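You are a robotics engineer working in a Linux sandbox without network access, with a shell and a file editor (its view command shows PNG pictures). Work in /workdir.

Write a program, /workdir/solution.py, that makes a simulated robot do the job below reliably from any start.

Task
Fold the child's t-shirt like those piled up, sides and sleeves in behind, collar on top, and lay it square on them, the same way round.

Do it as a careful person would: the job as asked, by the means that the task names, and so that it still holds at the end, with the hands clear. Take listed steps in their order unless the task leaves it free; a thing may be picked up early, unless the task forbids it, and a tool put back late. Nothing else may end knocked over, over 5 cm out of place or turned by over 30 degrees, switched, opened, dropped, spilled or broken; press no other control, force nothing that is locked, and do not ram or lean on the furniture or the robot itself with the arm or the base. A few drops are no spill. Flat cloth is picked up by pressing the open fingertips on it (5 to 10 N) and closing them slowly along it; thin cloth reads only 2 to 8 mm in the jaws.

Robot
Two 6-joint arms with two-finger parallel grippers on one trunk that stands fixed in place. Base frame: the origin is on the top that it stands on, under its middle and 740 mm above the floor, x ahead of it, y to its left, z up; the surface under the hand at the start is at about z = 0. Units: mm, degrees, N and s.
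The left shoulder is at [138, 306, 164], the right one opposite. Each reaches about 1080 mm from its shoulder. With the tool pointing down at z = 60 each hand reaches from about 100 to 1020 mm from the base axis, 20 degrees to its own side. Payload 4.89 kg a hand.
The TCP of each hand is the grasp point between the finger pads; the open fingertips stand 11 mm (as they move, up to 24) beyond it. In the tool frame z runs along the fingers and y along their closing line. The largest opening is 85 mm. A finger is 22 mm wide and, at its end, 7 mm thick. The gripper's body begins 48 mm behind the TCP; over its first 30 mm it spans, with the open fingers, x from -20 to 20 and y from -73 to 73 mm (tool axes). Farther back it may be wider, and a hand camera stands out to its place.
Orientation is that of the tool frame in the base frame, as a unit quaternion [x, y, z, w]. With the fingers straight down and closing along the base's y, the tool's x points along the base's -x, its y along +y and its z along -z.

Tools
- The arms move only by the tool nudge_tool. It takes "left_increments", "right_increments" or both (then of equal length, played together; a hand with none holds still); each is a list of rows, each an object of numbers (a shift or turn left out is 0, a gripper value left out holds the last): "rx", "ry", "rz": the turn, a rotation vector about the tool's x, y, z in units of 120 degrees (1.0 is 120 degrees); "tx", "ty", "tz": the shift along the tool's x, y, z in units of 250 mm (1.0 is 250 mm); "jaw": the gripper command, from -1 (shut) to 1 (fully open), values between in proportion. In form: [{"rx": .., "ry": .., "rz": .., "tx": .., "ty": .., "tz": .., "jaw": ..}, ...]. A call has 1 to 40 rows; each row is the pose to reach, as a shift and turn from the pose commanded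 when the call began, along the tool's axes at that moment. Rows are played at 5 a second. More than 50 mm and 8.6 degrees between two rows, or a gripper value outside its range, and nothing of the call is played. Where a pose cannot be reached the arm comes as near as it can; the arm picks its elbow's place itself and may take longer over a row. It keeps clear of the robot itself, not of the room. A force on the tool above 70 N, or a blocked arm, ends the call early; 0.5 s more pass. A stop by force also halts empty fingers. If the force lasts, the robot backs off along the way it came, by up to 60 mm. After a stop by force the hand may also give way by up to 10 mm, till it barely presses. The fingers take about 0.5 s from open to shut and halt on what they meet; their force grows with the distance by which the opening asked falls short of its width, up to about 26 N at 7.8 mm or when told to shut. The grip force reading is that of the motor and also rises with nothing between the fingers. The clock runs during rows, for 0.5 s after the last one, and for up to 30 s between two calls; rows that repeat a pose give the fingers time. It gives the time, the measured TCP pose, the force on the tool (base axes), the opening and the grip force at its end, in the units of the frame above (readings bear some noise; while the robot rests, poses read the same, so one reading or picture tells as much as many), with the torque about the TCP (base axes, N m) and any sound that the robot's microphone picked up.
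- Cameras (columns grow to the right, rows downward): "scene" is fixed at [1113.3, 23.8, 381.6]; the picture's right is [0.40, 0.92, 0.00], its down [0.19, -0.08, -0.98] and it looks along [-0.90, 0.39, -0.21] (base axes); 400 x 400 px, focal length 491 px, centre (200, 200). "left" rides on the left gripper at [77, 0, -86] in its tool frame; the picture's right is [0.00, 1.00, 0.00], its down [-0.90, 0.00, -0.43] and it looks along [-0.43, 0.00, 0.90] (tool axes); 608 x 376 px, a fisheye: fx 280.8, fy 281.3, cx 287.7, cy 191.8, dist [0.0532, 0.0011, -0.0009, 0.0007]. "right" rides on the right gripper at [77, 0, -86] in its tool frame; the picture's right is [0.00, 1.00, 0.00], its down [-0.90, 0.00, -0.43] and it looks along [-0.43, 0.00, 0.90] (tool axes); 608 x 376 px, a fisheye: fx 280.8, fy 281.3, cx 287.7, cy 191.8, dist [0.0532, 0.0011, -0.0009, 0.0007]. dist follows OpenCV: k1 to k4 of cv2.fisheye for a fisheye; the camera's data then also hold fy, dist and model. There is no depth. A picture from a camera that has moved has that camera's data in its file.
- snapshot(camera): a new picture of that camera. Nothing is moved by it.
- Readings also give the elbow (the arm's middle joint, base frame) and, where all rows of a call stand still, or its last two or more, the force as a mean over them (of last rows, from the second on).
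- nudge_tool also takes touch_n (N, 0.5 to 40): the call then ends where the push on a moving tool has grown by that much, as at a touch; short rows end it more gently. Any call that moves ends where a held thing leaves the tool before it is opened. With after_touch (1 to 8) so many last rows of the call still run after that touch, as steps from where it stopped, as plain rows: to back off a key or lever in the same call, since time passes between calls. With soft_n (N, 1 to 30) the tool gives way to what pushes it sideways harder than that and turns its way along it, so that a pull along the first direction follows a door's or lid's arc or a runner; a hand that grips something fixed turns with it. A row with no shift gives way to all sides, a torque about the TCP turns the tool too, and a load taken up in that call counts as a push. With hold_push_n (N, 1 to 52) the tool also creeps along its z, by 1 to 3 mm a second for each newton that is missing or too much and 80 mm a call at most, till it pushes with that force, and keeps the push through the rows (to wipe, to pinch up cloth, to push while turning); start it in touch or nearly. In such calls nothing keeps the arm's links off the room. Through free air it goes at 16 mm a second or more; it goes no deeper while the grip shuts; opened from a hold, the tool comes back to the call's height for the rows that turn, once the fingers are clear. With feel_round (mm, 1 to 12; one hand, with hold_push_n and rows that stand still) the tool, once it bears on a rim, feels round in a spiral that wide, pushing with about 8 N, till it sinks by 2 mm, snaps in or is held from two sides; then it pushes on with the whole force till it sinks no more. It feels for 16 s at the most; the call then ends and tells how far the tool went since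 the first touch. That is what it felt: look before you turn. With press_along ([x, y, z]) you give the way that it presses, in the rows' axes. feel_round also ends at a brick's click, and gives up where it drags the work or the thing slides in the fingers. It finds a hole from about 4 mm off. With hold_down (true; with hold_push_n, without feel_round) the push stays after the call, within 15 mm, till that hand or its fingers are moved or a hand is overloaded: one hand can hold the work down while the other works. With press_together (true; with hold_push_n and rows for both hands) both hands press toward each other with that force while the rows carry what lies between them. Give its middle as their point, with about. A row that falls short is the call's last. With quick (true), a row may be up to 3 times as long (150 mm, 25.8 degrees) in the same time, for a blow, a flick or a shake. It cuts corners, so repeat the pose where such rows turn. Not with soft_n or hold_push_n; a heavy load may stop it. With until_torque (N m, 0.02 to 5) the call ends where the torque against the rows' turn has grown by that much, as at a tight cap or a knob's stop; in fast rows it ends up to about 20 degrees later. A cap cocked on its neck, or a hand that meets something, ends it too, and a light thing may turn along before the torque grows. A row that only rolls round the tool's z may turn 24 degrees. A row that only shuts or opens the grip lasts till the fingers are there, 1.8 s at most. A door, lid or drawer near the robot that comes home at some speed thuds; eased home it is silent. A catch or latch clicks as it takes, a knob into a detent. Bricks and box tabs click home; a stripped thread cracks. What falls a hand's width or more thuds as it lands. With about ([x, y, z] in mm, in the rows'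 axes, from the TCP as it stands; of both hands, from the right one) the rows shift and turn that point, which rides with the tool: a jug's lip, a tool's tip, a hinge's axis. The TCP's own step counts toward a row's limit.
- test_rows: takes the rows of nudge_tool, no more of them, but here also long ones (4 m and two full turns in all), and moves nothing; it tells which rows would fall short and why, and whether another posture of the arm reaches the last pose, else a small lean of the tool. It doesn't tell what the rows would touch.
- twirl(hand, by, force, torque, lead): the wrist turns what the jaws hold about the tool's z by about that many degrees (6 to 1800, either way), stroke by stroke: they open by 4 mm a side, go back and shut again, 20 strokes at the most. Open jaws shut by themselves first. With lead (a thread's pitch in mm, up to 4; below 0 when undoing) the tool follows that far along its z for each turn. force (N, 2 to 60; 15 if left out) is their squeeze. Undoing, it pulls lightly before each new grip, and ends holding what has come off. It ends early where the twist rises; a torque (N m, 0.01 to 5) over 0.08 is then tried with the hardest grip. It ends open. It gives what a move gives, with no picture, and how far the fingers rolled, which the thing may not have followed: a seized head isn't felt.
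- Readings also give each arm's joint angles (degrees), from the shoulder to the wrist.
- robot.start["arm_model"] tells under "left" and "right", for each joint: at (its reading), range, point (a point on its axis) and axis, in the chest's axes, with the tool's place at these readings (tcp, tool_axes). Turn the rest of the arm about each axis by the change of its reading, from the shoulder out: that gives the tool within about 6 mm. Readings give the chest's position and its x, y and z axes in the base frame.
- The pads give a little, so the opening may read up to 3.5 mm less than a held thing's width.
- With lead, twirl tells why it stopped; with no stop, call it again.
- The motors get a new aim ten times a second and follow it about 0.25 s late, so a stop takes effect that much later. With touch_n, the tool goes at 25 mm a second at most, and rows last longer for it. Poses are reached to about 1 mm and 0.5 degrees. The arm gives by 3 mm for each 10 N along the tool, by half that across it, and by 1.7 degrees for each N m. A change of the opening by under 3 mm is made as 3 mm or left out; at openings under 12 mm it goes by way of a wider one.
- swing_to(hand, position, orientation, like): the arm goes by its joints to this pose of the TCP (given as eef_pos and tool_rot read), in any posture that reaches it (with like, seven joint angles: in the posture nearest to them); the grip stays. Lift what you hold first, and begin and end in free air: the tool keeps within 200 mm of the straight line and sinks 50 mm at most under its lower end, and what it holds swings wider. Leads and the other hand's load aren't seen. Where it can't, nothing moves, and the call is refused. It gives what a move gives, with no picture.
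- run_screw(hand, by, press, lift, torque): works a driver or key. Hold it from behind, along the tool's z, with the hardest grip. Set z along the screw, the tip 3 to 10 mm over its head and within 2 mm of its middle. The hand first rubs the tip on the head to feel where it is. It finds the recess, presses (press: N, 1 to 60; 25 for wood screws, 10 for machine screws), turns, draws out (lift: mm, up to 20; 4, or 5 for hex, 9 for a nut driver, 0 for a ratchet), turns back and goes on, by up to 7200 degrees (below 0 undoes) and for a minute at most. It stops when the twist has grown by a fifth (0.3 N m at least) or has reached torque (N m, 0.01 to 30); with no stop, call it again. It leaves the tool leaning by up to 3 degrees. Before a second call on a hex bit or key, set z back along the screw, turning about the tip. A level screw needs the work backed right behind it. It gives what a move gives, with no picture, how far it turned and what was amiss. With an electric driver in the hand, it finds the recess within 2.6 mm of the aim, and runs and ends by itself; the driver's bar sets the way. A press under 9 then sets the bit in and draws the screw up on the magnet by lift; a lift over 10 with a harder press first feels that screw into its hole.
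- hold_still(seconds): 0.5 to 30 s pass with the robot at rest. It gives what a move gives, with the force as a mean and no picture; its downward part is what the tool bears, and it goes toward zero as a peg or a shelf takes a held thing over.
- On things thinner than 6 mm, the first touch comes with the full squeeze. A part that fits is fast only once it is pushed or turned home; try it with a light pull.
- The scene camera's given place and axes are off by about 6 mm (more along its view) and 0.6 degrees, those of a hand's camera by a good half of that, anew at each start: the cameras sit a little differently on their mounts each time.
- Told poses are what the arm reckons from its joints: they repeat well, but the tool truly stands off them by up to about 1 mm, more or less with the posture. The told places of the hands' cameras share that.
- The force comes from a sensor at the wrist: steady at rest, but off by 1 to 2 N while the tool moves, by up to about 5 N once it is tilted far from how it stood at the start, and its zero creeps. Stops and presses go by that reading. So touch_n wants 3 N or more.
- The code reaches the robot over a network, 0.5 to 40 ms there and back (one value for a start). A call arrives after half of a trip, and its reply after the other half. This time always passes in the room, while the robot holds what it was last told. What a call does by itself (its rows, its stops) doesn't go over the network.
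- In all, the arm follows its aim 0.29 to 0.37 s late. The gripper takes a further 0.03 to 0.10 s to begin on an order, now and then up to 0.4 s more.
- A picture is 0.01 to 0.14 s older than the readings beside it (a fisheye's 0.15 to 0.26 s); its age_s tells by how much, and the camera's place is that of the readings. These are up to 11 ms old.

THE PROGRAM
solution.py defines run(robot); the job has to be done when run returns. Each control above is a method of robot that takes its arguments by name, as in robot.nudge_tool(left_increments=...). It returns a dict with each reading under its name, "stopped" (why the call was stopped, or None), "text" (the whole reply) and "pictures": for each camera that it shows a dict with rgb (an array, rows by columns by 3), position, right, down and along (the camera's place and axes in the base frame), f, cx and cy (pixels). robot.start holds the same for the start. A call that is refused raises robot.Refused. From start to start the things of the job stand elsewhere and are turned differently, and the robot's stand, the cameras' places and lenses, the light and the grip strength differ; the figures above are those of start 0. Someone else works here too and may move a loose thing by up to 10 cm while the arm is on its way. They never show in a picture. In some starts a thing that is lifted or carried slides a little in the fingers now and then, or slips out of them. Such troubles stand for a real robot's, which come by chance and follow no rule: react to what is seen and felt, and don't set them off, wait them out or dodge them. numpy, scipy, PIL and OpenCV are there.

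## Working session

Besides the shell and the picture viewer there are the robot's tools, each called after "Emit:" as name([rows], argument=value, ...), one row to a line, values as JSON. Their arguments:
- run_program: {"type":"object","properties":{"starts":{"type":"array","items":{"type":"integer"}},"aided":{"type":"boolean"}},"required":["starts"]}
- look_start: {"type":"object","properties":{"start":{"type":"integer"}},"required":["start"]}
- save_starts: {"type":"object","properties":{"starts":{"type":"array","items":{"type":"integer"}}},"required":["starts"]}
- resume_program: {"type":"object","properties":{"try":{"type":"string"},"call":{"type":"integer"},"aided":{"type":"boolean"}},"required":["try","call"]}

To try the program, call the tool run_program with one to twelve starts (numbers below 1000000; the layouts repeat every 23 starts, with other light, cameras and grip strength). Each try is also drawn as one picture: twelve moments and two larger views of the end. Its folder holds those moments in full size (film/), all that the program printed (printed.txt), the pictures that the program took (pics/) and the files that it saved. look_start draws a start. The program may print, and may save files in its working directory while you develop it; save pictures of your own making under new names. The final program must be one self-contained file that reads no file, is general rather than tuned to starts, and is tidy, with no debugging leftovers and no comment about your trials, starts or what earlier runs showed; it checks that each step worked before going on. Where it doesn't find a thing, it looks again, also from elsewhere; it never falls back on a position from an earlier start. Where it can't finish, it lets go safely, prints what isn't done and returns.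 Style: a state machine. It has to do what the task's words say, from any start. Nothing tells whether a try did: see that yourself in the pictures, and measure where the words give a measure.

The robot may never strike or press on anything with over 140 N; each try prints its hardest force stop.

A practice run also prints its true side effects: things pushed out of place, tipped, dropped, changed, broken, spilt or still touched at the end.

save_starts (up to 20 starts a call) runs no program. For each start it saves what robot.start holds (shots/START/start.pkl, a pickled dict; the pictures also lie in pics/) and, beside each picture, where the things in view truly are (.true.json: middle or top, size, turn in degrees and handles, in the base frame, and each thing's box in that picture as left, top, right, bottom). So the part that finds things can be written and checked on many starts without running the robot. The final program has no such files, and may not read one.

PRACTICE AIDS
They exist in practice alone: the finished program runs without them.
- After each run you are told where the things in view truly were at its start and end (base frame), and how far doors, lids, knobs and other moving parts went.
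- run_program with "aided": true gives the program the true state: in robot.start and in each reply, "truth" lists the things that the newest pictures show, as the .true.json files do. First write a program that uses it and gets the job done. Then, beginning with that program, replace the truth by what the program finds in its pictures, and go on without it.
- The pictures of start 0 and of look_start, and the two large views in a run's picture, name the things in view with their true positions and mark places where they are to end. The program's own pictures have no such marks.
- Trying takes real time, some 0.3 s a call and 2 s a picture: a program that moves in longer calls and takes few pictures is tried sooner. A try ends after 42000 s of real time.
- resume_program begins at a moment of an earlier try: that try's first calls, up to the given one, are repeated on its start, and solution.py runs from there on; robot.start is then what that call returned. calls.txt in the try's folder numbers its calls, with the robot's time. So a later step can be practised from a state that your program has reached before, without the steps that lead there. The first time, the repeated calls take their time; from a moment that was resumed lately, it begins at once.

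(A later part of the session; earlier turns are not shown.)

```bash
cd /workdir && sed -n 1,620p solution.py
```

```text
"""Spread out a crumpled t-shirt, fold it like those on the pile and lay it on them.

The job is a state machine (class Job).  After each step it looks at the shirt and takes the
most advanced step that the shirt is ready for, so a step that did not work is made up for:

    survey -> draw_out -> spread_by_ends -> spread_by_corner / _cuffs -> spread_by_hem
           -> tuck_side (twice) -> fold_in_half -> stack -> check <-> pat_square

Lengths are in mm and angles in degrees, in the robot's base frame.  The pose of a hand
is [x, y, z, yaw, lean_x, lean_y]: the place of the shut fingertips, the turn about the
vertical, and how far the top of the hand leans toward x and y.
"""
import collections
import contextlib
import copy
import functools
import itertools
import math

import cv2
import numpy as np
from scipy import ndimage, optimize
from scipy.spatial import cKDTree
from scipy.spatial.transform import Rotation


class Setback(Exception):
    """A step did not work; the state machine looks again and carries on from what it sees."""


class NoRoom(Setback):
    """The arms cannot make a move with the shirt lying as it does."""


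# ---------------------------------------------------------------- plane geometry

def length(v):
    return np.linalg.norm(v, axis=-1)


def unit(v):
    v = np.asarray(v, float)
    return v / np.maximum(length(v), 1e-9)[..., None]


def heading(v):
    v = np.asarray(v, float)
    return np.degrees(np.arctan2(v[..., 1], v[..., 0]))


def towards(angle):
    angle = np.radians(angle)
    return np.stack([np.cos(angle), np.sin(angle)], -1)


def wrap(angle, period=360.0):
    return (angle + period / 2) % period - period / 2


def left_of(v):
    v = np.asarray(v, float)
    return np.stack([-v[..., 1], v[..., 0]], -1)


def turned(points, angle):
    points = np.asarray(points, float)
    return points * math.cos(math.radians(angle)) + left_of(points) * math.sin(math.radians(angle))


def at_height(points, z):
    points = np.asarray(points, float)[..., :2]
    return np.concatenate([points, np.broadcast_to(z, points.shape[:-1])[..., None]], -1)


def resample(polygon, step):
    """Evenly spaced points along a closed outline."""
    closed = np.vstack([polygon, polygon[:1]])
    run = np.concatenate([[0], np.cumsum(length(np.diff(closed, axis=0)))])
    at = np.linspace(0, run[-1], max(int(run[-1] / step), 3), endpoint=False)
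    return np.column_stack([np.interp(at, run, closed[:, 0]), np.interp(at, run, closed[:, 1])])


# ---------------------------------------------------------------- the arms

HANDS = ("left", "right")
OTHER = {"left": "right", "right": "left"}
SIDE = {"left": 1, "right": -1}
SHOULDER = {"left": np.array([60.0, 420.0, 164.0]), "right": np.array([60.0, -420.0, 164.0])}
UPPER_ARM, FOREARM, WRIST_OFFSET, WRIST_LINK, HAND_LENGTH = 425.0, 392.0, 134.0, 100.0, 266.0
FINGERTIP = 24.0
OPEN, THINNEST, THICKEST = 85.0, 0.9, 18.0  # openings: the widest, and the range that means cloth is held
ROW_SHIFT, ROW_TURN = 46.0, 8.0
TRAVEL_HEIGHT = 130.0
FINGERS_DOWN = Rotation.from_quat([0, 1, 0, 0])
ROOMY, TIGHT = 18.0, -3.0  # the margin that the arms should have, and the least that they may have
# Spheres (x, y, z, radius) that cover the post between the arms.
TRUNK = np.array([[-20, 0, 20, 76], [-15, 0, 85, 60]] + [[-25, 0, z, 30] for z in range(140, 1000, 45)], float)


def pose(place, z, yaw=0.0, lean=(0.0, 0.0)):
    return np.array([place[0], place[1], z, yaw, lean[0], lean[1]], float)


def raised(hand_pose, z):
    return pose(hand_pose, z, hand_pose[3], hand_pose[4:])


def swing(lean):
    lean = np.asarray(lean, float)
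    return Rotation.from_rotvec(at_height(left_of(lean), 0.0), degrees=True)


def orientation(poses):
    yaw = poses[..., 3:4] * np.array([0.0, 0.0, 1.0])
    return swing(poses[..., 4:]) * Rotation.from_rotvec(yaw, degrees=True) * FINGERS_DOWN


def finger_reach(width):
    """How far the fingertips stand beyond the TCP at an opening."""
    return 11.0 + 0.92 * (math.sqrt(57.15 ** 2 - (width / 2 - 4.9) ** 2) - 43.0)


def arm_shape(hand, poses, width=45.0):
    """Spheres (n, k, 4) that cover an arm at these poses, and how far each is within reach."""
    axes = orientation(poses).as_matrix()
    x, y, z = axes[..., 0], axes[..., 1], axes[..., 2]
    tip, shoulder = poses[:, :3], SHOULDER[hand]
    wrist = tip - HAND_LENGTH * z
    radius = length(wrist[:, :2] - shoulder[:2])
    bearing = heading(wrist - shoulder) + SIDE[hand] * np.degrees(
        np.arcsin(WRIST_OFFSET / np.maximum(radius, WRIST_OFFSET)))
    ahead = at_height(towards(bearing), 0.0)
    inward = -SIDE[hand] * at_height(towards(bearing + 90), 0.0)
    link = unit(np.cross(z, -SIDE[hand] * inward))
    knee = wrist - WRIST_LINK * link
    span = knee - WRIST_OFFSET * inward - shoulder
    out, far = (span * ahead).sum(-1), length(span)
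    rise = np.arctan2(span[:, 2], out) + np.arccos(np.clip(
        (far ** 2 + UPPER_ARM ** 2 - FOREARM ** 2) / (2 * far * UPPER_ARM), -1, 1))
    elbow = shoulder + UPPER_ARM * at_height(ahead * np.cos(rise)[:, None], np.sin(rise))
    roll = np.degrees(np.arctan2(-(link * y).sum(-1), -(link * x).sum(-1)))
    roll = poses[:, 3] - bearing + wrap(roll - poses[:, 3] + bearing)
    slack = np.minimum.reduce([UPPER_ARM + FOREARM - 5 - far, far - 140, radius - WRIST_OFFSET - 25,
                               3 * (172 - abs(roll)), 3 * (165 - abs(bearing)), 3 * (68 - length(poses[:, 4:]))])
    rods = [(shoulder - [0, 0, 130] + 0 * tip, shoulder + 0 * tip, 95, 3),
            (shoulder + 60 * inward, shoulder + 140 * inward, 88, 3),
            (0.8 * shoulder + 0.2 * elbow + 138 * inward, 0.15 * shoulder + 0.85 * elbow + 138 * inward, 66, 5),
            (elbow + 155 * inward, elbow + 30 * inward, 92, 3),
            (0.85 * elbow + 0.15 * (shoulder + span), shoulder + span, 48, 6),
            (shoulder + span, knee, 38, 3),
            (knee - 50 * link, wrist, 35, 3),
            (wrist - 15 * z, tip - 105 * z, 47, 5),
            (tip - 129 * z + 76 * x, tip - 125 * z + 55 * x, 23, 2),
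            (tip - 86 * z - (width / 2 + 20) * y, tip - 86 * z + (width / 2 + 20) * y, 25, 3),
            (tip - 38 * z - (width / 2 + 4) * y, tip - 38 * z + (width / 2 + 4) * y, 15, 2),
            (tip - 12 * z - width / 2 * y, tip - 12 * z + width / 2 * y, 13, 2)]
    spheres = [np.column_stack([a + (b - a) * part, np.full(len(tip), size)])
               for a, b, size, count in rods for part in np.linspace(0, 1, count)]
    return np.stack(spheres, 1), slack


def gap(first, second):
    """The least distance between two sets of spheres, for each pose."""
    a, b = first[..., :3], np.swapaxes(second[..., :3], -1, -2)
    apart = np.sqrt(abs((a * a).sum(-1)[..., :, None] + (b * b).sum(-2)[..., None, :] - 2 * a @ b))
    return ((apart - second[..., None, :, 3]).min(-1) - first[..., 3]).min(-1)


def own_room(hand, poses, width=45.0):
    """The spheres of one arm and its margin to its limits, to itself, to the trunk and to its fingertips' level."""
    spheres, slack = arm_shape(hand, poses, width)
    to_itself = gap(spheres[:, 23:], spheres[:, :10])
    to_level = (spheres[:, 20:-4, 2] - spheres[:, 20:-4, 3]).min(1) - poses[:, 2] + 12
    return spheres, np.minimum.reduce([slack, to_itself, gap(spheres[:, 6:], TRUNK), to_level])


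def margins(paths, width=45.0):
    """The margins of both arms along paths of equal length."""
    (left, left_room), (right, right_room) = (own_room(h, np.atleast_2d(paths[h]), width) for h in HANDS)
    return np.minimum(np.minimum(left_room, right_room), gap(left, right))


def parked(hand):
    return pose((400, 520 * SIDE[hand]), 380)


def rows_through(keys, shift=ROW_SHIFT):
    """Split the key poses of some hands into rows that the robot accepts."""
    count = max(len(path) for path in keys.values())
    keys = {h: np.array(list(path) + [path[-1]] * (count - len(path))) for h, path in keys.items()}
    at = []
    for k in range(count - 1):
        steps = [path[k + 1] - path[k] for path in keys.values()]
        needed = max(max((length(s[:3]) + 0.5 * length(s[4:])) / shift, length(s[3:]) * 1.05 / ROW_TURN)
                     for s in steps)
        at.extend(k + np.arange(1, math.ceil(max(needed, 1)) + 1) / math.ceil(max(needed, 1)))
    return {h: np.column_stack([np.interp(at, range(count), c) for c in path.T]) for h, path in keys.items()}


def thinned(poses, most):
    return poses[np.linspace(len(poses) - 1, 0, min(len(poses), most)).round().astype(int)[::-1]]


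def increments(start, poses):
    """Poses as the robot wants them: shifts and turns from a start, along the tool's axes there."""
    both = np.vstack([start, poses])
    turns = orientation(both)
    tcp = both[:, :3] - turns.apply([0, 0, FINGERTIP])
    angles = (turns[0].inv() * turns).as_rotvec(degrees=True)
    for k in range(1, len(angles)):
        if length(angles[k] - angles[k - 1]) > 180:
            angles[k] -= 360 * unit(angles[k])
    steps = np.hstack([turns[0].inv().apply(tcp - tcp[0]) / 250, angles / 120])[1:]
    return [dict(zip(("tx", "ty", "tz", "rx", "ry", "rz"), step.tolist())) for step in steps]


class Arms:
    """Moves both hands through poses and keeps track of what was commanded."""

    def __init__(self, robot):
        self.robot = robot
        self.reading = robot.start
        self.shut = dict.fromkeys(HANDS, False)
        self.aim, self.way_back = {}, {}
        self.chance = np.random.default_rng(0)
        for hand in HANDS:
            self.aim[hand] = self.measured(hand)

    def measured(self, hand):
        """The pose of a hand by the last reading."""
        turn = Rotation.from_quat(self.reading[hand + "_tool_rot"])
        along = turn.apply([0, 0, 1])
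        lean = -unit(along[:2]) * math.degrees(math.acos(np.clip(-along[2], -1, 1)))
        yaw = heading((swing(lean).inv() * turn).apply([-1, 0, 0]))
        tip = np.array(self.reading[hand + "_eef_pos"]) + FINGERTIP * along
        bearing = heading(tip - SHOULDER[hand])
        near = self.aim[hand][3] if hand in self.aim else bearing
        return pose(tip, tip[2], near + wrap(yaw - near), lean)

    def width(self, hand):
        return self.reading[hand + "_width"]

    def holds(self, hand, least=THINNEST):
        return self.shut[hand] and least < self.width(hand) < THICKEST

    def play(self, rows, jaws=None, **options):
        """Send rows of poses, with an opening (one, or one a row) for some hands; returns why it stopped."""
        count = len(next(iter(rows.values())))
        for first in range(0, count, 40):
            part, call = slice(first, first + 40), {}
            for hand, poses in rows.items():
                call[hand + "_increments"] = increments(self.aim[hand], poses[part])
                if jaws and hand in jaws:
                    for row, width in zip(call[hand + "_increments"], np.broadcast_to(jaws[hand], count)[part]):
                        row["jaw"] = float(2 * width / OPEN - 1)
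                        self.shut[hand] = width == 0
            try:
                self.reading = self.robot.nudge_tool(**call, **options)
            except self.robot.Refused as refusal:
                return "the move was refused: %s" % refusal
            stopped = self.reading["stopped"]
            for hand, poses in rows.items():
                self.aim[hand] = poses[part][-1]
                reached = self.measured(hand)
                if length(reached[:3] - self.aim[hand][:3]) > 10:
                    stopped = stopped or "the %s hand fell short" % hand
            if stopped:
                self.aim.update({hand: self.measured(hand) for hand in rows})
                return stopped
        return None

    def move(self, keys, jaws=None, shift=ROW_SHIFT, **options):
        """Move through key poses in straight lines; any stop that was not asked for is a setback."""
        rows = rows_through({h: [self.aim[h], *path] for h, path in keys.items()}, shift)
        stopped = self.play(rows, jaws, **options)
        if stopped and not ("touch_n" in options and "as was asked" in stopped):
            raise Setback(stopped)
        return bool(stopped)

    def routes(self, goals):
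        """Rows that take the hands to their goals over the cloth, those with most room for the arms first."""
        goals = {h: goals.get(h, self.aim[h]) for h in HANDS}
        moving = [h for h in HANDS if length(goals[h] - self.aim[h]) > 1]
        above, end = ({h: raised(p[h], max(p[h][2], TRAVEL_HEIGHT)) if h in moving else p[h] for h in HANDS}
                      for p in (self.aim, goals))
        ways_out = [[above]]
        if self.way_back:
            back = {**above, **{h: self.way_back[h] for h in moving if h in self.way_back}}
            ways_out += [[back], [above, back]]
        routes = []
        for way_out in ways_out:
            start = way_out[-1]
            aside = {h: parked(h) if h in moving else start[h] for h in HANDS}
            detours = [[]] + [[{**start, h: end[h]}] for h in moving] + [[aside]]
            for hand in moving:
                upright = pose(start[hand] + 0.3 * (end[hand] - start[hand]) + [60, 0, 0, 0, 0, 0], 330, start[hand][3])
                detours += [[{**start, hand: aside[hand]}, {**end, hand: aside[hand]}],
                            [{**start, hand: aside[hand]}, aside], [{**start, hand: upright}]]
            routes += [[self.aim, *way_out, *detour, end, goals] for detour in detours]
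        tight = []
        for stops in sorted(routes, key=len):
            stops = [b for a, b in zip(stops, stops[1:]) if any(length(a[h] - b[h]) > 1 for h in HANDS)] or [goals]
            rows = rows_through({h: [self.aim[h]] + [stop[h] for stop in stops] for h in HANDS})
            lack = np.maximum(ROOMY - margins(rows), 0)
            if lack.any():
                tight.append(((lack ** 2).sum() + len(lack), rows))
            else:
                yield rows
        yield from (rows for _, rows in sorted(tight, key=lambda route: route[0]))

    def would_follow(self, rows):
        """Ask the robot whether its arms could follow rows of poses from where they are."""
        call = {hand + "_increments": [dict(row, jaw=0.0) for row in increments(self.aim[hand], thinned(poses, 40))]
                for hand, poses in rows.items()}
        try:
            return "fall short" not in self.robot.test_rows(**call)["text"]
        except self.robot.Refused:
            return True

    def can_follow(self, paths):
        """Whether the arms could get to the start of these paths and follow them."""
        count = max(len(path) for path in paths.values())
        paths = {h: paths.get(h, np.tile(parked(h), (count, 1))) for h in HANDS}
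        route = next(self.routes({h: paths[h][0] for h in HANDS}))
        return self.would_follow({h: np.vstack([thinned(route[h], 41 - count), paths[h][1:]]) for h in HANDS})

    def travel(self, goals, jaws=None):
        """Take the hands to their goals; jaws that open do so at the end."""
        rows = next(filter(self.would_follow, itertools.islice(self.routes(goals), 12)), None)
        if rows is None:
            raise Setback("the arms find no way to their goals")
        late = np.arange(len(rows["left"]), 0, -1) <= 2
        self.way_back = {}
        stopped = self.play(rows, {h: np.where(late, width, min(max(self.width(h), 30), width))
                                   for h, width in (jaws or {}).items()})
        if stopped:
            raise Setback(stopped)

    def make_room(self):
        """If the arms are hemmed in, raise, shift and lean the hands a little, whichever way frees them most."""
        if margins(self.aim)[0] >= 2 * ROOMY:
            return
        low, high = [-60, -60, 0, -15, -15, -15], [60, 60, 50, 15, 15, 15]
        steps = {hand: self.chance.uniform(low, high, (400, 6)) for hand in HANDS}
        room = sum(np.minimum(margins({h: self.aim[h] + part * steps[h] for h in HANDS}), 60) for part in (0.1, 0.4, 1))
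        for number in np.argsort(-room)[:20]:
            rows = rows_through({h: [self.aim[h], self.aim[h] + steps[h][number]] for h in HANDS})
            if self.would_follow(rows):
                self.play(rows)
                return


# ---------------------------------------------------------------- pictures

class Picture:
    """A picture of a hand camera, with the pixels that show the robot itself marked."""

    def __init__(self, data, hand, poses, widths):
        self.rgb = np.asarray(data["rgb"], np.float32)
        self.place = np.array(data["position"], float)
        self.axes = np.array([data["right"], data["down"], data["along"]], float)
        self.focal = np.array([data["f"], data.get("fy", data["f"])])
        self.centre = np.array([data["cx"], data["cy"]])
        self.distortion = np.array(data["dist"], float)
        self.clear = np.ones(self.rgb.shape[:2], np.uint8)
        self.hide_fingers(poses[hand], widths[hand])
        self.hide_spheres(TRUNK)
        for arm in HANDS:
            spheres = arm_shape(arm, poses[arm][None], widths[arm])[0][0]
            self.hide_spheres(spheres[:20] if arm == hand else spheres)

    def pixels(self, points):
        """Where points in space appear through the fisheye lens."""
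        ray = (np.asarray(points, float) - self.place) @ self.axes.T
        off_axis = length(ray[..., :2]) + 1e-9
        angle = np.arctan2(off_axis, ray[..., 2])
        bent = angle * np.polyval([*self.distortion[::-1], 1], np.minimum(angle, 1.5) ** 2)
        return self.centre + self.focal * ray[..., :2] * (bent / off_axis)[..., None]

    def hide(self, points):
        cv2.fillConvexPoly(self.clear, cv2.convexHull(self.pixels(points).round().astype(np.int32)), 0)

    def hide_fingers(self, hand_pose, width):
        turn, tip = orientation(hand_pose), finger_reach(width) - FINGERTIP
        boxes = [((-24, 24), (-45, 45), (-100, -72))]
        for side in (-1, 1):
            inner = side * width / 2
            boxes.append(((-14, 14), (inner - 3 * side, inner + 13 * side), (tip - 45, tip + 3)))
            boxes.append(((-20, 20), (inner - 4 * side, inner + 30 * side), (-80, tip - 44)))
        for box in boxes:
            grid = list(itertools.product(*(np.linspace(a, b, 3) for a, b in box)))
            self.hide(hand_pose[:3] + turn.apply(grid))

    def hide_spheres(self, spheres):
        ring = towards(np.arange(0, 360, 30))
        for sphere in spheres:
            sight = sphere[:3] - self.place
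            radius = min(1.3 * sphere[3] + 8, 0.35 * sphere[3] + 52)
            if unit(sight) @ self.axes[2] > 0.1 and length(sight) > 1.3 * radius:
                across = unit(np.cross(sight, self.axes[0] + 0.01 * self.axes[1]))
                self.hide(sphere[:3] + radius * ring @ [across, np.cross(unit(sight), across)])


class Plan:
    """The table seen from straight above: a square of cells, rows along x and columns along y."""

    def __init__(self, centre, half, cell=2.0):
        self.cell = cell
        self.corner = np.asarray(centre, float)[:2] - half
        self.size = int(2 * half / cell)
        self.points = self.place(np.stack(np.mgrid[:self.size, :self.size], -1))

    def place(self, cells):
        return self.corner + np.asarray(cells, float) * self.cell

    def cells(self, points):
        return (np.asarray(points, float) - self.corner) / self.cell

    def sample(self, image, points, outside=0.0):
        cells = np.moveaxis(self.cells(np.atleast_2d(points)), -1, 0)
        return ndimage.map_coordinates(np.asarray(image, np.float32), cells, order=1, cval=outside)

    def fill(self, *polygons):
        mask = np.zeros((self.size, self.size), np.uint8)
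        for polygon in polygons:
            cv2.fillPoly(mask, [(self.cells(polygon)[:, ::-1] * 8).round().astype(np.int32)], 1, shift=3)
        return mask > 0

    def outline(self, mask):
        contours, _ = cv2.findContours(mask.astype(np.uint8), cv2.RETR_EXTERNAL, cv2.CHAIN_APPROX_NONE)
        return self.place(max(contours, key=cv2.contourArea)[:, 0, ::-1])

    def depth(self, mask):
        """The distance to the edge of a mask: positive inside, negative outside."""
        inside, outside = (np.minimum(cv2.distanceTransform(m.astype(np.uint8), cv2.DIST_L2, 5), self.size)
                           for m in (mask, ~mask))
        return np.where(mask, inside - 0.5, 0.5 - outside) * self.cell

    def project(self, picture, z):
        """What a picture shows at height z: colours, and where nothing hides them."""
        u, v = np.moveaxis(picture.pixels(at_height(self.points, z)).astype(np.float32), -1, 0)
        return (cv2.remap(picture.rgb, u, v, cv2.INTER_LINEAR, borderMode=cv2.BORDER_REPLICATE),
                cv2.remap(picture.clear, u, v, cv2.INTER_NEAREST) > 0)


def disc(radius):
    return cv2.getStructuringElement(cv2.MORPH_ELLIPSE, (2 * int(radius) + 1,) * 2)


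def grown(mask, radius):
    return cv2.dilate(mask.astype(np.uint8), disc(radius)) > 0


def opened(mask, radius):
    return cv2.morphologyEx(mask.astype(np.uint8), cv2.MORPH_OPEN, disc(radius)) > 0


def patches(mask, least):
    """The connected parts of a mask that have at least so many cells, largest first."""
    count, labels, stats, _ = cv2.connectedComponentsWithStats(mask.astype(np.uint8))
    return [labels == k for k in sorted(range(1, count), key=lambda k: -stats[k, 4]) if stats[k, 4] >= least]


def colour_masks(rgb):
    """Masks of the cloth as a whole and of the red and the yellow half of the kite printed on its chest."""
    red, green, blue = np.moveaxis(cv2.GaussianBlur(rgb, (0, 0), 0.7), -1, 0)
    total = red + green + blue + 20
    teal = opened((blue - red > 0.04 * total) & (green - red > 0.02 * total), 1)
    near = grown(teal, 12) & (red > 90)
    reds = opened(near & (red - green > 0.18 * total), 1)
    yellows = opened(near & ~reds & (np.minimum(red, green) - blue > 0.14 * total), 1)
    cloth = cv2.morphologyEx((teal | reds | yellows).astype(np.uint8), cv2.MORPH_CLOSE, disc(2))
    return ndimage.binary_fill_holes(cloth), reds, yellows


# ---------------------------------------------------------------- the table and the pile

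def mirrored(half):
    """A whole outline from its right half, which runs from the bottom to the top."""
    half = np.array(half, float)
    return np.vstack([half, half[::-1] * [-1, 1]])


class Frame:
    """Where a shirt-shaped thing lies: its own y points to the collar."""

    def __init__(self, origin, collar):
        self.origin, self.collar = np.array(origin, float), float(wrap(collar))

    def place(self, points):
        return self.origin + turned(points, self.collar - 90)

    def own(self, points):
        return turned(np.asarray(points, float) - self.origin, 90 - self.collar)


# A folded shirt of the pile in its own frame: its size, the pile's height, its outline and the place of its print.
PILE_SIZE, PILE_TOP = np.array([180.0, 199.0]), 41.0
PILE_OUTLINE = mirrored([(68, -94), (82, -83), (85, 58), (76, 73), (52, 83), (45, 92), (20, 84), (1, 82)])
PILE_KITE = np.array([0.0, -10.0])


def find_table(pictures, known):
    """The table's edges as (outward normal, offset): straight edges at z = 0 in two pictures or more."""
    plan, edges = Plan((450, 0), 880, 4.0), []
    for picture in pictures:
        rgb, clear = plan.project(picture, 0.0)
        clear = ~grown(~clear | colour_masks(rgb)[0], 5)
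        smooth = cv2.GaussianBlur(np.log(rgb + 15), (0, 0), 1.2)
        dx, dy = np.gradient(smooth, axis=(0, 1))
        xx, yy, xy = (cv2.blur((a * b).sum(-1), (3, 3)) for a, b in ((dx, dx), (dy, dy), (dx, dy)))
        strength = np.sqrt(np.hypot(xx - yy, 2 * xy))
        keep = clear & (strength > 0.012)
        edges.append((plan.points[keep], heading(np.column_stack([(xx - yy)[keep], 2 * xy[keep]])) / 2,
                      np.minimum(strength[keep] / 0.04, 1)))
    offsets = np.arange(-400, 1300, 4.0)
    support = np.zeros((360, len(offsets) - 1))
    for angle in range(360):
        votes = []
        for points, normal, weight in edges:
            along = abs(wrap(normal - angle, 180)) < 10
            votes.append(np.histogram(points[along] @ towards(angle), offsets, weights=weight[along])[0])
        votes = np.sort(ndimage.gaussian_filter1d(np.array(votes), 1, axis=1), axis=0)
        support[angle] = votes[-2] * (offsets[:-1] > (known @ towards(angle)).max() + 40)
    first = int(np.argmax(support.max(1).reshape(4, 90).sum(0)))
    table = []
    for angle in range(first, 360, 90):
        votes = support[angle]
        peaks = np.nonzero((votes >= max(20, 0.45 * votes.max())) & (votes == ndimage.maximum_filter1d(votes, 9)))[0]
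        if len(peaks):
            table.append((towards(angle), offsets[peaks[0]] + 2))
    return table


def table_margin(table, points):
    return np.min([np.full(points.shape[:-1], 1000.0)] + [offset - points @ normal for normal, offset in table], 0)


def pile_margin(pile, points):
    beyond = abs(pile.own(points)) - PILE_SIZE / 2
    return length(np.maximum(beyond, 0)) + np.minimum(beyond.max(-1), 0)


class Sight:
    """The cloth that a picture shows at a height, laid out on a plan."""

    def __init__(self, picture, centre, half, z):
        self.picture, self.z = picture, z
        self.plan = Plan(centre, half)
        rgb, clear = self.plan.project(picture, z)
        self.cloth, self.reds, self.yellows = (mask & clear for mask in colour_masks(rgb))
        self.clear = ~grown(~clear, 2)
        self.keep(self.cloth)

    def keep(self, mask):
        self.cloth = mask
        self.depth = self.plan.depth(mask)

    def keep_largest(self, allowed=True):
        """Keep only the largest piece of cloth where it is allowed; returns whether there is one."""
        parts = patches(opened(self.cloth & allowed, 1), 1000)
        if parts:
            self.keep(parts[0])
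        return bool(parts)

    def points(self):
        return self.plan.points[self.cloth]

    def depth_at(self, points):
        return self.plan.sample(self.depth, points, -50)

    def shows(self, points):
        return self.plan.sample(self.clear, points) > 0.9

    def behind(self, points):
        """Where points in space appear on the plan."""
        eye = self.picture.place
        return eye[:2] + (points[:, :2] - eye[:2]) * ((eye[2] - self.z) / (eye[2] - points[:, 2]))[:, None]

    def kites(self, least=300):
        """The frames of the kite prints with so many mm2 of each half in view; the yellow is on the wearer's right."""
        kites = []
        for patch in patches(grown((self.reds | self.yellows) & self.cloth, 1), 2 * least / self.plan.cell ** 2):
            halves = [self.plan.points[patch & colour] for colour in (self.reds, self.yellows)]
            if min(len(half) for half in halves) * self.plan.cell ** 2 > least:
                red, yellow = (half.mean(0) for half in halves)
                kites.append(Frame((red + yellow) / 2, heading(yellow - red) - 90))
        return kites

    def settle(self, rim, guess, turns=(0,)):
        """Fit the points of a rim to the cloth's edge; returns their frame and the share that matches."""
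        def misses(p):
            points = Frame(guess.origin + p[:2], guess.collar + p[2]).place(rim)
            return self.depth_at(points) * self.shows(points)

        def slopes(p):
            return np.column_stack([misses(p + step) - misses(p - step) for step in 0.5 * np.eye(3)])

        best = min((optimize.least_squares(misses, [0.0, 0.0, turn], slopes, loss="cauchy", f_scale=4,
                                           x_scale=5, max_nfev=25, xtol=1e-3) for turn in turns),
                   key=lambda result: result.cost)
        frame = Frame(guess.origin + best.x[:2], guess.collar + best.x[2])
        return frame, np.mean((abs(best.fun) < 8) & self.shows(frame.place(rim)))


def find_piles(sight):
    """Whatever looks like a folded shirt, as (frame, share of its outline that matches)."""
    found = []
    for kite in sight.kites():
        frame, match = sight.settle(resample(PILE_OUTLINE, 6), Frame(kite.place(-PILE_KITE), kite.collar), (-10, 0, 10))
        if match > 0.4 and length(frame.own(kite.origin) - PILE_KITE) < 25:
            found.append((frame, match))
    return found


# ---------------------------------------------------------------- the shirt

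# The shirt lying flat, from the middle of its hem: its outline, the place of its print and the lines to fold it on.
SHIRT_HALF = [(140, 0), (140, 224), (177, 221), (214, 295), (112, 343), (55, 367), (45, 380), (1, 370)]
SHIRT = mirrored(SHIRT_HALF)
```

```bash
cd /workdir && sed -n 620,1130p solution.py
```

```text
SHIRT = mirrored(SHIRT_HALF)
SHIRT_KITE = np.array([0.0, 280.0])
HEM_CORNER, CUFF_CORNER = np.array(SHIRT_HALF[0], float), np.array(SHIRT_HALF[3], float)
FOLD_LINE, WAIST_LINE = 81.0, 174.0
TUCKED_HALF = [(FOLD_LINE, 0), (FOLD_LINE, 352), *SHIRT_HALF[5:]]


def along(corners, step=6.0):
    """Evenly spaced points along an open line."""
    corners = np.array(corners, float)
    return np.vstack([np.linspace(a, b, max(int(length(b - a) / step), 1), endpoint=False)
                      for a, b in zip(corners, corners[1:])])


class Tip:
    """A place where the cloth's outline sticks out, the way out of the cloth, and how unlike a sewn corner it is."""

    def __init__(self, sight, place, flaw=0.0):
        cloth = sight.points()
        self.place, self.flaw = np.array(place, float), flaw
        self.outward = unit(self.place - cloth[length(cloth - self.place) < 45].mean(0))


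def find_tips(sight):
    """The convex corners of the cloth's outline, those with straight edges at a right angle first."""
    rim = ndimage.gaussian_filter1d(resample(sight.plan.outline(sight.cloth), 2), 0.8, axis=0, mode="wrap")
    before, after = np.roll(rim, 12, 0) - rim, np.roll(rim, -12, 0) - rim
    sharpness = (unit(before) * unit(after)).sum(-1)
    sharpness[sight.depth_at(rim + 0.3 * (before + after)) < 0] = -1
    peaks = (sharpness > -0.7) & (sharpness == ndimage.maximum_filter1d(sharpness, 21, mode="wrap"))
    tips = []
    for peak in np.nonzero(peaks)[0]:
        edges = [rim[(peak + way * np.arange(4, 28)) % len(rim)] for way in (-1, 1)]
        fits = [np.linalg.svd(edge - edge.mean(0))[1:] for edge in edges]
        crooked = sum(spread[1] for spread, _ in fits) / 5
        tips.append(Tip(sight, rim[peak], crooked + 4 * abs(fits[0][1][0] @ fits[1][1][0])))
    return sorted(tips, key=lambda tip: tip.flaw)


def farthest_tip(sight, near, radius, way):
    """The part of the cloth round a place that lies farthest along a way, or None."""
    cloth = sight.points()
    cloth = cloth[length(cloth - near) < radius]
    if len(cloth) == 0:
        return None
    reach = cloth @ way
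    return Tip(sight, cloth[reach > reach.max() - 3].mean(0))


def find_hem(sight, tips, kite):
    """The shirt's frame, if its hem and the lower ends of its sides lie open; else None."""
    edges = [along([(side * HEM_CORNER[0], 0), (side * HEM_CORNER[0], 130)]) for side in (-1, 1)]
    edges.append(along([-HEM_CORNER, HEM_CORNER]))
    rim, inside = np.vstack(edges), along([(-100, 40), (-100, 140), (100, 140), (100, 40)], 20)
    found = []
    for first, second in itertools.permutations(tips, 2):
        guess = Frame((first.place + second.place) / 2, heading(second.place - first.place) + 90)
        if 210 < length(second.place - first.place) < 310 and np.median(abs(sight.depth_at(guess.place(rim)))) < 18:
            frame, match = sight.settle(rim, guess)
            least = min(np.mean(abs(sight.depth_at(frame.place(edge))) < 15) for edge in edges)
            agrees = kite is None or length(frame.own(kite.origin) - SHIRT_KITE) < 70
            cornered = np.all(sight.depth_at(frame.place([-HEM_CORNER, HEM_CORNER])) > -35)
            if least > 0.65 and agrees and cornered and np.all(sight.depth_at(frame.place(inside)) > 0):
                found.append((match, frame))
    return max(found, key=lambda f: f[0])[1] if found else None


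def find_cuffs(sight, frame):
    """The outer corners of both sleeves, if they stick out about where a shirt in this frame has them; else None."""
    cuffs = []
    for side in (-1, 1):
        way = unit(frame.place((side, 0.45)) - frame.origin)
        tip = farthest_tip(sight, frame.place(CUFF_CORNER * [side, 1]), 80, way)
        if tip is None or side * frame.own(tip.place)[0] < 165 or sight.depth_at(tip.place + 20 * way) > -12:
            return None
        cuffs.append(tip)
    return cuffs


class Sheet:
    """A face-up shirt with some sides (-1, 1) folded in, and how far its outline is from a smooth one's.

    lack and excess tell how far the cloth stays inside that outline and goes beyond it; hem and chest how far
    each side reaches from the middle of the hem and from the print.
    """

    def __init__(self, sight, kite, tucked):
        right, left = (np.array(TUCKED_HALF if side in tucked else SHIRT_HALF, float) for side in (1, -1))
        outline = np.vstack([right, left[::-1] * [-1, 1]])
        rim = resample(outline, 6)
        body = rim[(abs(rim[:, 0]) < 100) | (rim[:, 1] < 190)]
        chest, _ = sight.settle(body - SHIRT_KITE, kite, (-6, 6))
        self.frame = Frame(chest.place(-SHIRT_KITE), chest.collar)
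        self.kite = chest.own(kite.origin)
        self.lack = np.percentile(-sight.depth_at(self.frame.place(body)), 95)
        beyond = -sight.plan.depth(sight.plan.fill(self.frame.place(outline)))[sight.cloth]
        across, level = self.frame.own(sight.points()).T
        self.hem = {side: (side * across[abs(level - 25) < 15]).max(initial=0) for side in (-1, 1)}
        self.excess = {side: beyond[side * across > 0].max(initial=0) for side in (-1, 1)}
        self.sleeves_out = all(sight.depth_at(self.frame.place((side * 155, 265))) > 0
                               for side in (-1, 1) if side not in tucked)
        chest = across[abs(level - SHIRT_KITE[1]) < 15] - self.kite[0]
        self.chest = {side: (side * chest).max(initial=0) for side in tucked}
        self.loose = [side for side in tucked if self.excess[side] > 19 or self.chest[side] > 99]
        self.stray = max([0] + [self.excess[side] for side in (-1, 1) if side not in tucked])

    def is_smooth(self):
        """Whether it fills its outline and has the print in its place; a tucked shirt has more leeway."""
        leeway = 7 if self.chest else 0
        return self.lack < 11 + leeway and self.stray < 25 and length(self.kite) < 18 + leeway


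class Box:
    """A folded shirt measured by its outline: the frame at the middle of its lower edge, its width and length.

    base is the width at the lower edge and flare how much wider it gets; lack and excess are as for a Sheet.
    """

    def __init__(self, sight, kite):
        rim = resample(sight.plan.outline(sight.cloth), 3)
        normals = heading(np.roll(rim, 3, 0) - np.roll(rim, -3, 0))
        chest = kite
        for window in (45, 25, 12):
            off = wrap(normals - chest.collar, 90)
            straight = (abs(off) < window) & (chest.own(rim)[:, 1] < 45)
            chest = Frame(kite.origin, chest.collar + off[straight].sum() / max(straight.sum(), 1))
        levels = chest.own(sight.points())
        bottom, top = levels[:, 1].min(), levels[:, 1].max()
        rows = [row for row in (levels[abs(levels[:, 1] - y) < 3, 0] for y in np.linspace(bottom + 25, top - 50, 9))]
        left, right = (np.median([end(row) for row in rows]) for end in (np.min, np.max))
        columns = [levels[abs(levels[:, 0] - x) < 3, 1] for x in np.linspace(left, right, 9)[1:-1]]
        bottom = np.median([column.min() for column in columns])
        self.frame = Frame(chest.place(((left + right) / 2, bottom)), chest.collar)
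        self.width, self.base, self.length = right - left + 2, np.ptp(rows[0]) + 2, top - bottom + 2
        self.rim, self.kite = rim, self.frame.own(kite.origin)
        own = self.frame.own(rim)
        self.flare = np.ptp(own[:, 0]) + 2 - self.base
        beyond = np.maximum(abs(own[:, 0]) - self.width / 2, -own[:, 1])
        self.excess = beyond.max()
        self.lack = np.percentile(-beyond[own[:, 1] < self.length - 55], 90)

    def is_folded(self, off_centre=17):
        """Whether it has about the pile's size, the collar at its upper edge's middle and no loose flap."""
        above_kite = self.length - self.kite[1] - (SHIRT[:, 1].max() - SHIRT_KITE[1])
        return (145 < self.base < 195 and self.width < 203 and 182 < self.length < 222
                and abs(self.kite[0]) < off_centre and -8 < above_kite < 27 and self.excess < 22 and self.lack < 16)

    def is_square_on(self, pile):
        """Whether it is neatly folded and lies the same way round as the pile, edge on edge."""
        own = pile.own(self.rim)
        beyond = np.array([-own.min(0), own.max(0)]) - PILE_SIZE / 2
        return (self.is_folded(22) and self.excess < 13 and self.lack < 14 and -22 < beyond.min() and beyond.max() < 20
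                and abs(wrap(self.frame.collar - pile.collar)) < 8)


# ---------------------------------------------------------------- planning moves with cloth in the hands

WORK_CENTRE = np.array([370.0, 0.0])
PINCH_WIDTH, RIDGE = 45.0, 22.0  # the opening at which a pinch begins, and the height of the ridge that it raises
STROKE, PACKET_STROKE = 40.0, 25.0  # how far the fingers stroke that ridge flat as they leave
TIP_BITE, TURNOVER_BITE, FOLD_BITE, HEM_MARGIN = 38.0, 32.0, 34.0, 27.0  # how far pinches lie inside an edge
STRIP_INSET, PACKET_INSET = 38.0, 28.0  # how far they lie from the sides of the tucked and of the folded shirt
CRAMPED_SPAN = 290.0  # how far apart the hands end where there is little room
HOPELESS = -300.0  # the merit below which a move is not made


class Grip:
    """A pinch: one fingertip stays at the place while the other sweeps the cloth in from outward."""

    def __init__(self, place, outward):
        self.place, self.outward = np.array(place, float), unit(outward)


class Carry:
    """What one hand does: its grip, the stations (place, height, turn) from there on, and its way off the cloth."""

    opening, steepest = PINCH_WIDTH, 30.0

    def __init__(self, grip, stations, leave, stroke=STROKE):
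        self.grip, self.leave, self.stroke = grip, unit(leave), stroke
        yaw = wrap(heading(grip.outward) - 90, 180)
        self.keys = np.array([pose(place, z, yaw + turn) for place, z, turn in [(grip.place, 0, 0), *stations]])
        own = np.eye(len(self.keys))
        self.blend = np.vstack([own[[0, 0]], between(own), own[[-1, -1]]])

    def swept(self, keys):
        """Poses all along the way, from above the grip to above the place where the hand leaves."""
        poses = self.blend @ keys
        poses[:2, :2] += self.opening / 2 * self.grip.outward
        poses[-2:, :2] += self.stroke * self.leave
        poses[[0, -1], 2] += TRAVEL_HEIGHT, 50
        return poses

    def allowed(self, changes):
        """Changes of yaw and lean at the key poses, less what would spoil the pinch."""
        across = at_height(left_of(self.grip.outward), 0.0)[[2, 0, 1]]
        return np.vstack([(changes[0] @ across) * across, changes[1:]])


class Push(Carry):
    """A way of shut fingers through stations (place, height), flat side first; the hand may lean any way."""

    opening, steepest = 0.0, 62.0

    def __init__(self, stations):
        (start, z), (second, _) = stations[:2]
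        super().__init__(Grip(start, left_of(second - start)), [(*station, 0) for station in stations[1:]], start, 0.0)
        self.keys[0, 2] = z

    def allowed(self, changes):
        return np.tile(changes.mean(0), (len(changes), 1))


def between(keys, count=4):
    at = np.linspace(0, len(keys) - 1, count * (len(keys) - 1) + 1)
    return np.column_stack([np.interp(at, range(len(keys)), column) for column in np.transpose(keys)])


def crowding(left, right):
    """How far two arms, each given as (spheres, margins), are from having ample room at each pose."""
    return sum(np.maximum(ROOMY - margin, 0) ** 2 for margin in (left[1], right[1], gap(left[0], right[0])))


def ways_round(carries):
    """The upright key poses for the ways round that the wrists may take the grips, with their crowding."""
    options = {h: [(None, own_room(h, parked(h)[None]))] for h in HANDS}
    for hand, carry in carries.items():
        turned_keys = [carry.keys + [0, 0, 0, turn, 0, 0] for turn in (0, -180, 180)]
        options[hand] = [(keys, own_room(hand, carry.swept(keys))) for keys in turned_keys]
    ways = []
    for (left_keys, left), (right_keys, right) in itertools.product(*options.values()):
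        keys = {h: k for h, k in zip(HANDS, (left_keys, right_keys)) if h in carries}
        twist = sum(abs(k[:, 3]).max() for k in keys.values())
        ways.append((math.sqrt(crowding(left, right).max()) + 0.01 * twist, keys))
    return sorted(ways, key=lambda way: way[0])


def lean_clear(carries, keys):
    """Lean and turn the hands at their key poses till the arms have room; returns the keys and the merit lost."""
    def leant(x):
        return {h: keys[h] + np.pad(carries[h].allowed(changes), ((0, 0), (3, 0)))
                for h, changes in zip(keys, x.reshape(len(keys), -1, 3))}

    def cost(x):
        arms, nudged = {h: own_room(h, parked(h)[None]) for h in HANDS}, {}
        for hand, path in leant(x).items():
            poses = carries[hand].swept(path)
            arms[hand], *nudged[hand] = (own_room(hand, poses + 0.2 * step) for step in (0, *np.eye(6)[3:]))
        crowded, slopes = crowding(*arms.values()), []
        for hand, carry in carries.items():
            change = [crowding(*{**arms, hand: arm}.values()) - crowded for arm in nudged[hand]]
            slopes.append(carry.allowed(carry.blend.T @ np.transpose(change) / 0.2))
        return crowded.sum() + (weights * x * x).sum(), np.ravel(slopes) + 2 * weights * x

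    weights = np.ravel([np.outer([0.08] + [0.01] * (len(k) - 2) + [0.02], [5, 1, 1]) for k in keys.values()])
    result = optimize.minimize(cost, 0 * weights, jac=True, method="L-BFGS-B", options=dict(maxfun=80, ftol=3e-4))
    paths = leant(result.x)
    margin = margins({h: carries[h].swept(paths[h]) if h in carries else parked(h) for h in HANDS}).min()
    leans = np.array([length(path[:, 4:]) for path in paths.values()])
    pinch_lean, lean = leans[:, 0].max(), leans.max()
    if margin < TIGHT or pinch_lean > min(carry.steepest for carry in carries.values()):
        return paths, math.inf
    twist = max(abs(paths[h] - keys[h])[:, 3].max() for h in keys)
    return paths, 0.6 * (pinch_lean + twist) + 0.3 * lean + 2 * max(ROOMY - 4 - margin, 0)


class Move:
    """Carries by hand, with the frame that the cloth is laid down in and the merit of doing it that way."""

    def __init__(self, merit, carries, frame, flip=False):
        self.merit, self.carries, self.frame, self.flip = merit, carries, frame, flip


def best_move(moves, possible=None, sequel=None, tries=8):
    """The possible move that keeps most of its merit once the arms' room, now and for its sequel, is counted."""
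    options, foreseen = [(move.merit, move, None) for move in moves], collections.Counter()
    best, tried = (HOPELESS, None, None), 0
    while options and tried < (tries if best[1] else 3 * tries):
        options.sort(key=lambda option: option[0] - foreseen[option[1].frame.collar])
        hope, move, keys = options.pop()
        if hope - foreseen[move.frame.collar] < best[0] + 4:
            break
        if keys is None:
            ways = ways_round(move.carries)[:3]
            options += [(hope - 0.25 * crowded, move, way) for crowded, way in ways if crowded < ways[0][0] + 25]
            continue
        tried += 1
        keys, loss = lean_clear(move.carries, keys)
        if sequel and move.merit - loss > best[0]:
            later = sequel(move.frame)
            loss, foreseen[move.frame.collar] = loss + later, 0.6 * later
        if move.merit - loss > best[0]:
            if not possible or possible({h: carry.swept(keys[h]) for h, carry in move.carries.items()}):
                best = move.merit - loss, move, keys
    merit, move, keys = best
    if move is None:
        raise NoRoom("the arms have no room for the move")
    move.merit = merit
    for hand, carry in move.carries.items():
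        carry.keys = keys[hand]
    return move


def trouble(moves, sequel=None, most=150.0):
    """How much merit the best of some later moves would lose."""
    try:
        return np.clip(-best_move(moves, sequel=sequel, tries=3).merit, 0, most)
    except NoRoom:
        return most


def either_way(first, second, frame, merit=0.0):
    """Both ways of sharing two carries between the hands, the one with uncrossed arms first."""
    if first.grip.place[1] < second.grip.place[1]:
        first, second = second, first
    return [Move(merit, dict(left=first, right=second), frame),
            Move(merit, dict(left=copy.copy(second), right=copy.copy(first)), frame)]


def shortlist(merits, frames, each=5):
    """The numbers of the best few frames for each direction, not too close to each other."""
    chosen = []
    for collar in np.unique(frames[:, 2]):
        numbers = np.nonzero((frames[:, 2] == collar) & (merits > merits.max() - 120))[0]
        for _ in range(each):
            if len(numbers):
                chosen.append(numbers[np.argmax(merits[numbers])])
                numbers = numbers[length(frames[numbers, :2] - frames[chosen[-1], :2]) > 45]
    return chosen


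class Ground:
    """How much room there is at each place of the table to lay cloth down."""

    def __init__(self, table, pile):
        self.plan = Plan(WORK_CENTRE, 900, 10.0)
        points = self.plan.points
        shoulders = [length(points - SHOULDER[hand][:2]) for hand in HANDS]
        self.off_pile = pile_margin(pile, points) - 15
        self.off_robot = np.minimum(np.minimum(*shoulders) - 85, length(np.maximum(points, [0, -math.inf])) - 60)
        self.usable = np.minimum.reduce([self.off_pile, self.off_robot, table_margin(table, points),
                                         900 - np.maximum(*shoulders), points[..., 0] + 30])
        self.handy = np.minimum(self.usable - 45, np.minimum(*shoulders) - 250)

    def places(self, outline, reach, start, corners):
        """The better frames, with merits, for laying an outline down so that some corners can be taken next.

        The hands are so far to each side and come from y = start.
        """
        rim = resample(outline, 40)
        body = np.vstack([rim, *(rim.mean(0) + part * (rim[::2] - rim.mean(0)) for part in (0.35, 0.7))])
        grips = np.array([(-reach, -15), (reach, -15), (-reach, 40), (reach, 40)])
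        trail = along([(-60, start - 40), (60, start - 40)], 40)
        swept = along([(-reach, 0), (-reach, start), (reach, start), (reach, 0)], 40)
        origins = np.stack(np.mgrid[80:700:20, -460:461:20], -1).reshape(-1, 2).astype(float)
        merits, frames = [], []
        for collar in range(0, 360, 15):
            def room(field, points, enough=0):
                return np.minimum(self.plan.sample(field, origins[:, None] + turned(points, collar - 90), -300), enough)

            under = room(self.usable, body, 50)
            merits.append(under.min(1) + 8 * np.minimum(under, 0).mean(1)
                          + 2 * room(self.usable, grips).min(1) + 0.5 * room(self.off_pile, trail).min(1)
                          + 4 * room(self.off_robot, swept).min(1) + room(self.handy, corners).sum(1)
                          - 0.1 * length(origins + turned(rim.mean(0), collar - 90) - WORK_CENTRE))
            frames.append(np.column_stack([origins, np.full(len(origins), collar)]))
        merits, frames = np.concatenate(merits), np.concatenate(frames)
        better = merits > min(merits.max() - 45, 0)
        return merits[better], frames[better]


def drawing_out(ground, grip, hands=HANDS):
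    """Moves in which one hand lifts the shirt clear of the table and lays it down in a line."""
    hang = 440.0
    shape = mirrored([(30, -40), (80, 130), (80, 300), (40, 400)])
    merits, frames = ground.places(shape, 10, hang + 40, [(0, 0), (-20, 365), (50, 365)])
    merits = merits - 25 * abs(np.cos(np.radians(frames[:, 2])))
    for number in shortlist(merits, frames):
        frame = Frame(frames[number, :2], frames[number, 2])
        leave = -towards(frame.collar)
        turn = float(wrap(heading(leave) - heading(grip.outward)))
        stations = [(grip.place, 300, 0), (frame.place((0, hang)), hang + 30, turn), (frame.origin, 10, turn)]
        for hand in sorted(hands, key=lambda h: length(grip.place - SHOULDER[h][:2])):
            yield Move(merits[number] - 0.03 * abs(turn), {hand: Carry(grip, stations, leave)}, frame)


def two_handed(merits, frames, across, turns):
    """Ratings for turning a pair of grips by these angles, as (rating, number, index of the left hand's grip)."""
    for left in (0, 1):
        before, after = (towards(heading(across) + turn + 180 * (1 - left))[..., 1] for turn in (0, turns))
        rating = merits - 0.05 * abs(turns) - 200 * (np.maximum(-0.2 - after, 0) + max(-0.5 - before, 0))
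        yield from ((rating[number], number, left) for number in shortlist(rating, frames))


# How the shirt is held by two tips: how far apart the hands go, by how much less at the end, how far it hangs below
# them, and, with the first tip toward -x, the outline that it comes to lie in and the corners to be taken next.
Drape = collections.namedtuple("Drape", "span slack hang shape corners")


def spreading(ground, grips, body, drape, flips, cramped):
    """Moves in which both hands lift the shirt, hold it so far apart and lay it down as a sheet.

    flips gives the merit of turning it over (True) and of not doing so (False), where these are allowed.
    A cramped move drags the sheet less far and ends with the hands nearer to each other.
    """
    span, hang, shape, corners = drape.span, drape.hang, np.array(drape.shape), np.array(drape.corners)
    middle, across = (grips[0].place + grips[1].place) / 2, grips[1].place - grips[0].place
    if left_of(across) @ (body - middle) < 0:
        grips, across, shape, corners = grips[::-1], -across, shape * [-1, 1], corners * [-1, 1]
    drag, last_span = (60, min(CRAMPED_SPAN, span - drape.slack)) if cramped else (110, span - drape.slack)
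    shape = np.clip(shape, [-180, -math.inf], [180, math.inf]) if cramped else shape

    def carry(grip, side, frame, mirror, turn):
        start, top = (frame.place(mirror * [side * apart / 2, hang + drag]) for apart in (length(across), span))
        halfway = (middle + frame.place((0, hang + drag))) / 2 + side * turned(across, turn / 2) / 2
        stations = [(grip.place, 130, 0), (halfway, 0.5 * hang + 120, turn / 2), (start, hang + 45, turn),
                    (top, hang + 25, turn), (frame.place(mirror * [side * last_span / 2, 0]), 8, turn)]
        leave = turned(mirror * turned(grip.outward, -heading(across)), frame.collar - 90)
        return Carry(grip, stations, leave, 10 if cramped else STROKE)

    for flip, bonus in flips.items():
        mirror = np.array([-1 if flip else 1, 1])
        merits, frames = ground.places(shape * mirror, last_span / 2 - 10, hang + drag, corners * mirror)
        turns = wrap(frames[:, 2] - 90 + 180 * flip - heading(across))
        for rating, number, left in two_handed(merits, frames, across, turns):
            frame = Frame(frames[number, :2], frames[number, 2])
            pair = [carry(grip, side, frame, mirror, turns[number]) for grip, side in zip(grips, (-1, 1))]
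            yield Move(rating + bonus - 40 * cramped, dict(left=pair[left], right=pair[1 - left]), frame, flip)


def tucking(shirt, side, lines=(FOLD_LINE, FOLD_LINE)):
    """Moves in which both hands pinch up a fold line, lift it till the sleeve hangs, and lay it on the flap.

    The line lies so far from the shirt's middle at the hem and at the shoulder.
    """
    outward, pair = shirt.place((side, 0)) - shirt.origin, []
    for x, y, taut in ((lines[0] - RIDGE, 16, -1), (lines[1] - RIDGE, 336, 1)):
        top, end = (shirt.place((side * (x + shift), y + taut)) for shift in (-126, 2))
        pair.append(Carry(Grip(shirt.place((side * x, y)), outward), [(top, 140, 0), (end, 9, 0)], outward))
    return either_way(*pair, shirt)


class Packet:
    """A shirt that is folded in half, or will be once it is lifted by pinches so far from its fold and its sides."""

    def __init__(self, fold, width, size, bite=FOLD_BITE, inset=PACKET_INSET):
        self.fold, self.width, self.size, self.bite, self.inset = fold, width, size, bite, inset

    def carries(self, target, floor, wider=0.0, stroke=STROKE):
        """The two carries that lay the packet down on a floor with its fold at the target's origin."""
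        fold, hang, turn = self.fold, self.size - self.bite, float(wrap(target.collar - self.fold.collar))
        middle = (fold.place((0, self.size)) + target.place((0, self.size + 30))) / 2
        for side in (-1, 1):
            x = side * (self.width / 2 - self.inset + wider)
            stations = [(fold.place((x, self.bite + 0.9 * hang)), hang + 25, 0),
                        (middle + turned((x, 0), fold.collar - 90 + turn / 2), floor + hang + 30, turn / 2),
                        (target.place((x + side, self.size + 30)), floor + hang + 15, turn),
                        (target.place((x + side, self.bite - 5)), floor + 15, turn)]
            grip = Grip(fold.place((x, self.bite)), -towards(fold.collar))
            yield Carry(grip, stations, -towards(target.collar), stroke)


def stacking(packet, pile):
    """Moves in which both hands lay the packet on the pile; short of room they stand wider and stroke less."""
    target = Frame(pile.place((0, -packet.size / 2 + 8)), pile.collar)
    return [move for merit, wider, stroke in ((0, 0, PACKET_STROKE), (-6, 10, PACKET_STROKE), (-10, 10, 8))
            for move in either_way(*packet.carries(target, PILE_TOP, wider, stroke), target, merit)]


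def patting(pile, level, width):
    """Moves in which both hands push the sides of what lies on the pile in to a width, at a level along the pile."""
    way = (130, width / 2 + 11, 130)
    pair = [Push([(pile.place((side * x, level)), PILE_TOP + 3) for x in way]) for side in (-1, 1)]
    return either_way(*pair, pile)


def unrolling(hem):
    """Moves in which both hands sweep up and outward over a hem that is rolled back, so that it falls open."""
    way = ((62, 5), (36, 5), (14, 19), (-30, 19))
    return [move for x in (80, 105) for move in
            either_way(*(Push([(hem.place((side * x, y)), z) for y, z in way]) for side in (-1, 1)), hem, -0.3 * x)]


def readying(ground, packet, pile, wider):
    """Moves in which both hands lay the packet on the table, turned about like the pile."""
    shape = mirrored([(packet.width / 2 + 15, -35), (packet.width / 2 + 25, packet.size + 15)])
    merits, frames = ground.places(shape, packet.width / 2, packet.size + 80, mirrored([(45, FOLD_BITE)]))
    merits -= 0.15 * abs(wrap(frames[:, 2] - pile.collar)) + 0.02 * length(frames[:, :2] - packet.fold.origin)
    turns = wrap(frames[:, 2] - packet.fold.collar)
    for rating, number, left in two_handed(merits, frames, towards(packet.fold.collar - 90), turns):
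        frame = Frame(frames[number, :2], frames[number, 2])
        pair = list(packet.carries(frame, 0.0, wider))
        yield Move(rating, dict(left=pair[left], right=pair[1 - left]), frame)



def hem_drape(span, margin):
    """How the shirt hangs from grips that lie so far inside the corners of its hem."""
    return Drape(span, 0, SHIRT[:, 1].max() - margin, SHIRT - [0, margin], mirrored([(60, 310)]))


def folding_trouble(frame):
    """How cramped the arms would be in folding a shirt that is laid down by its hem in this frame."""
    shirt = Frame(frame.place((0, -HEM_MARGIN)), frame.collar)
    waist = Frame(shirt.place((0, WAIST_LINE)), shirt.collar)
    strip = Packet(waist, 2 * FOLD_LINE, PILE_SIZE[1], RIDGE, STRIP_INSET)
    halving = either_way(*strip.carries(waist, 0.0), waist)
    return 0.7 * sum(trouble(moves) for moves in (tucking(shirt, -1), tucking(shirt, 1), halving))


def hem_trouble(ground, frame):
```

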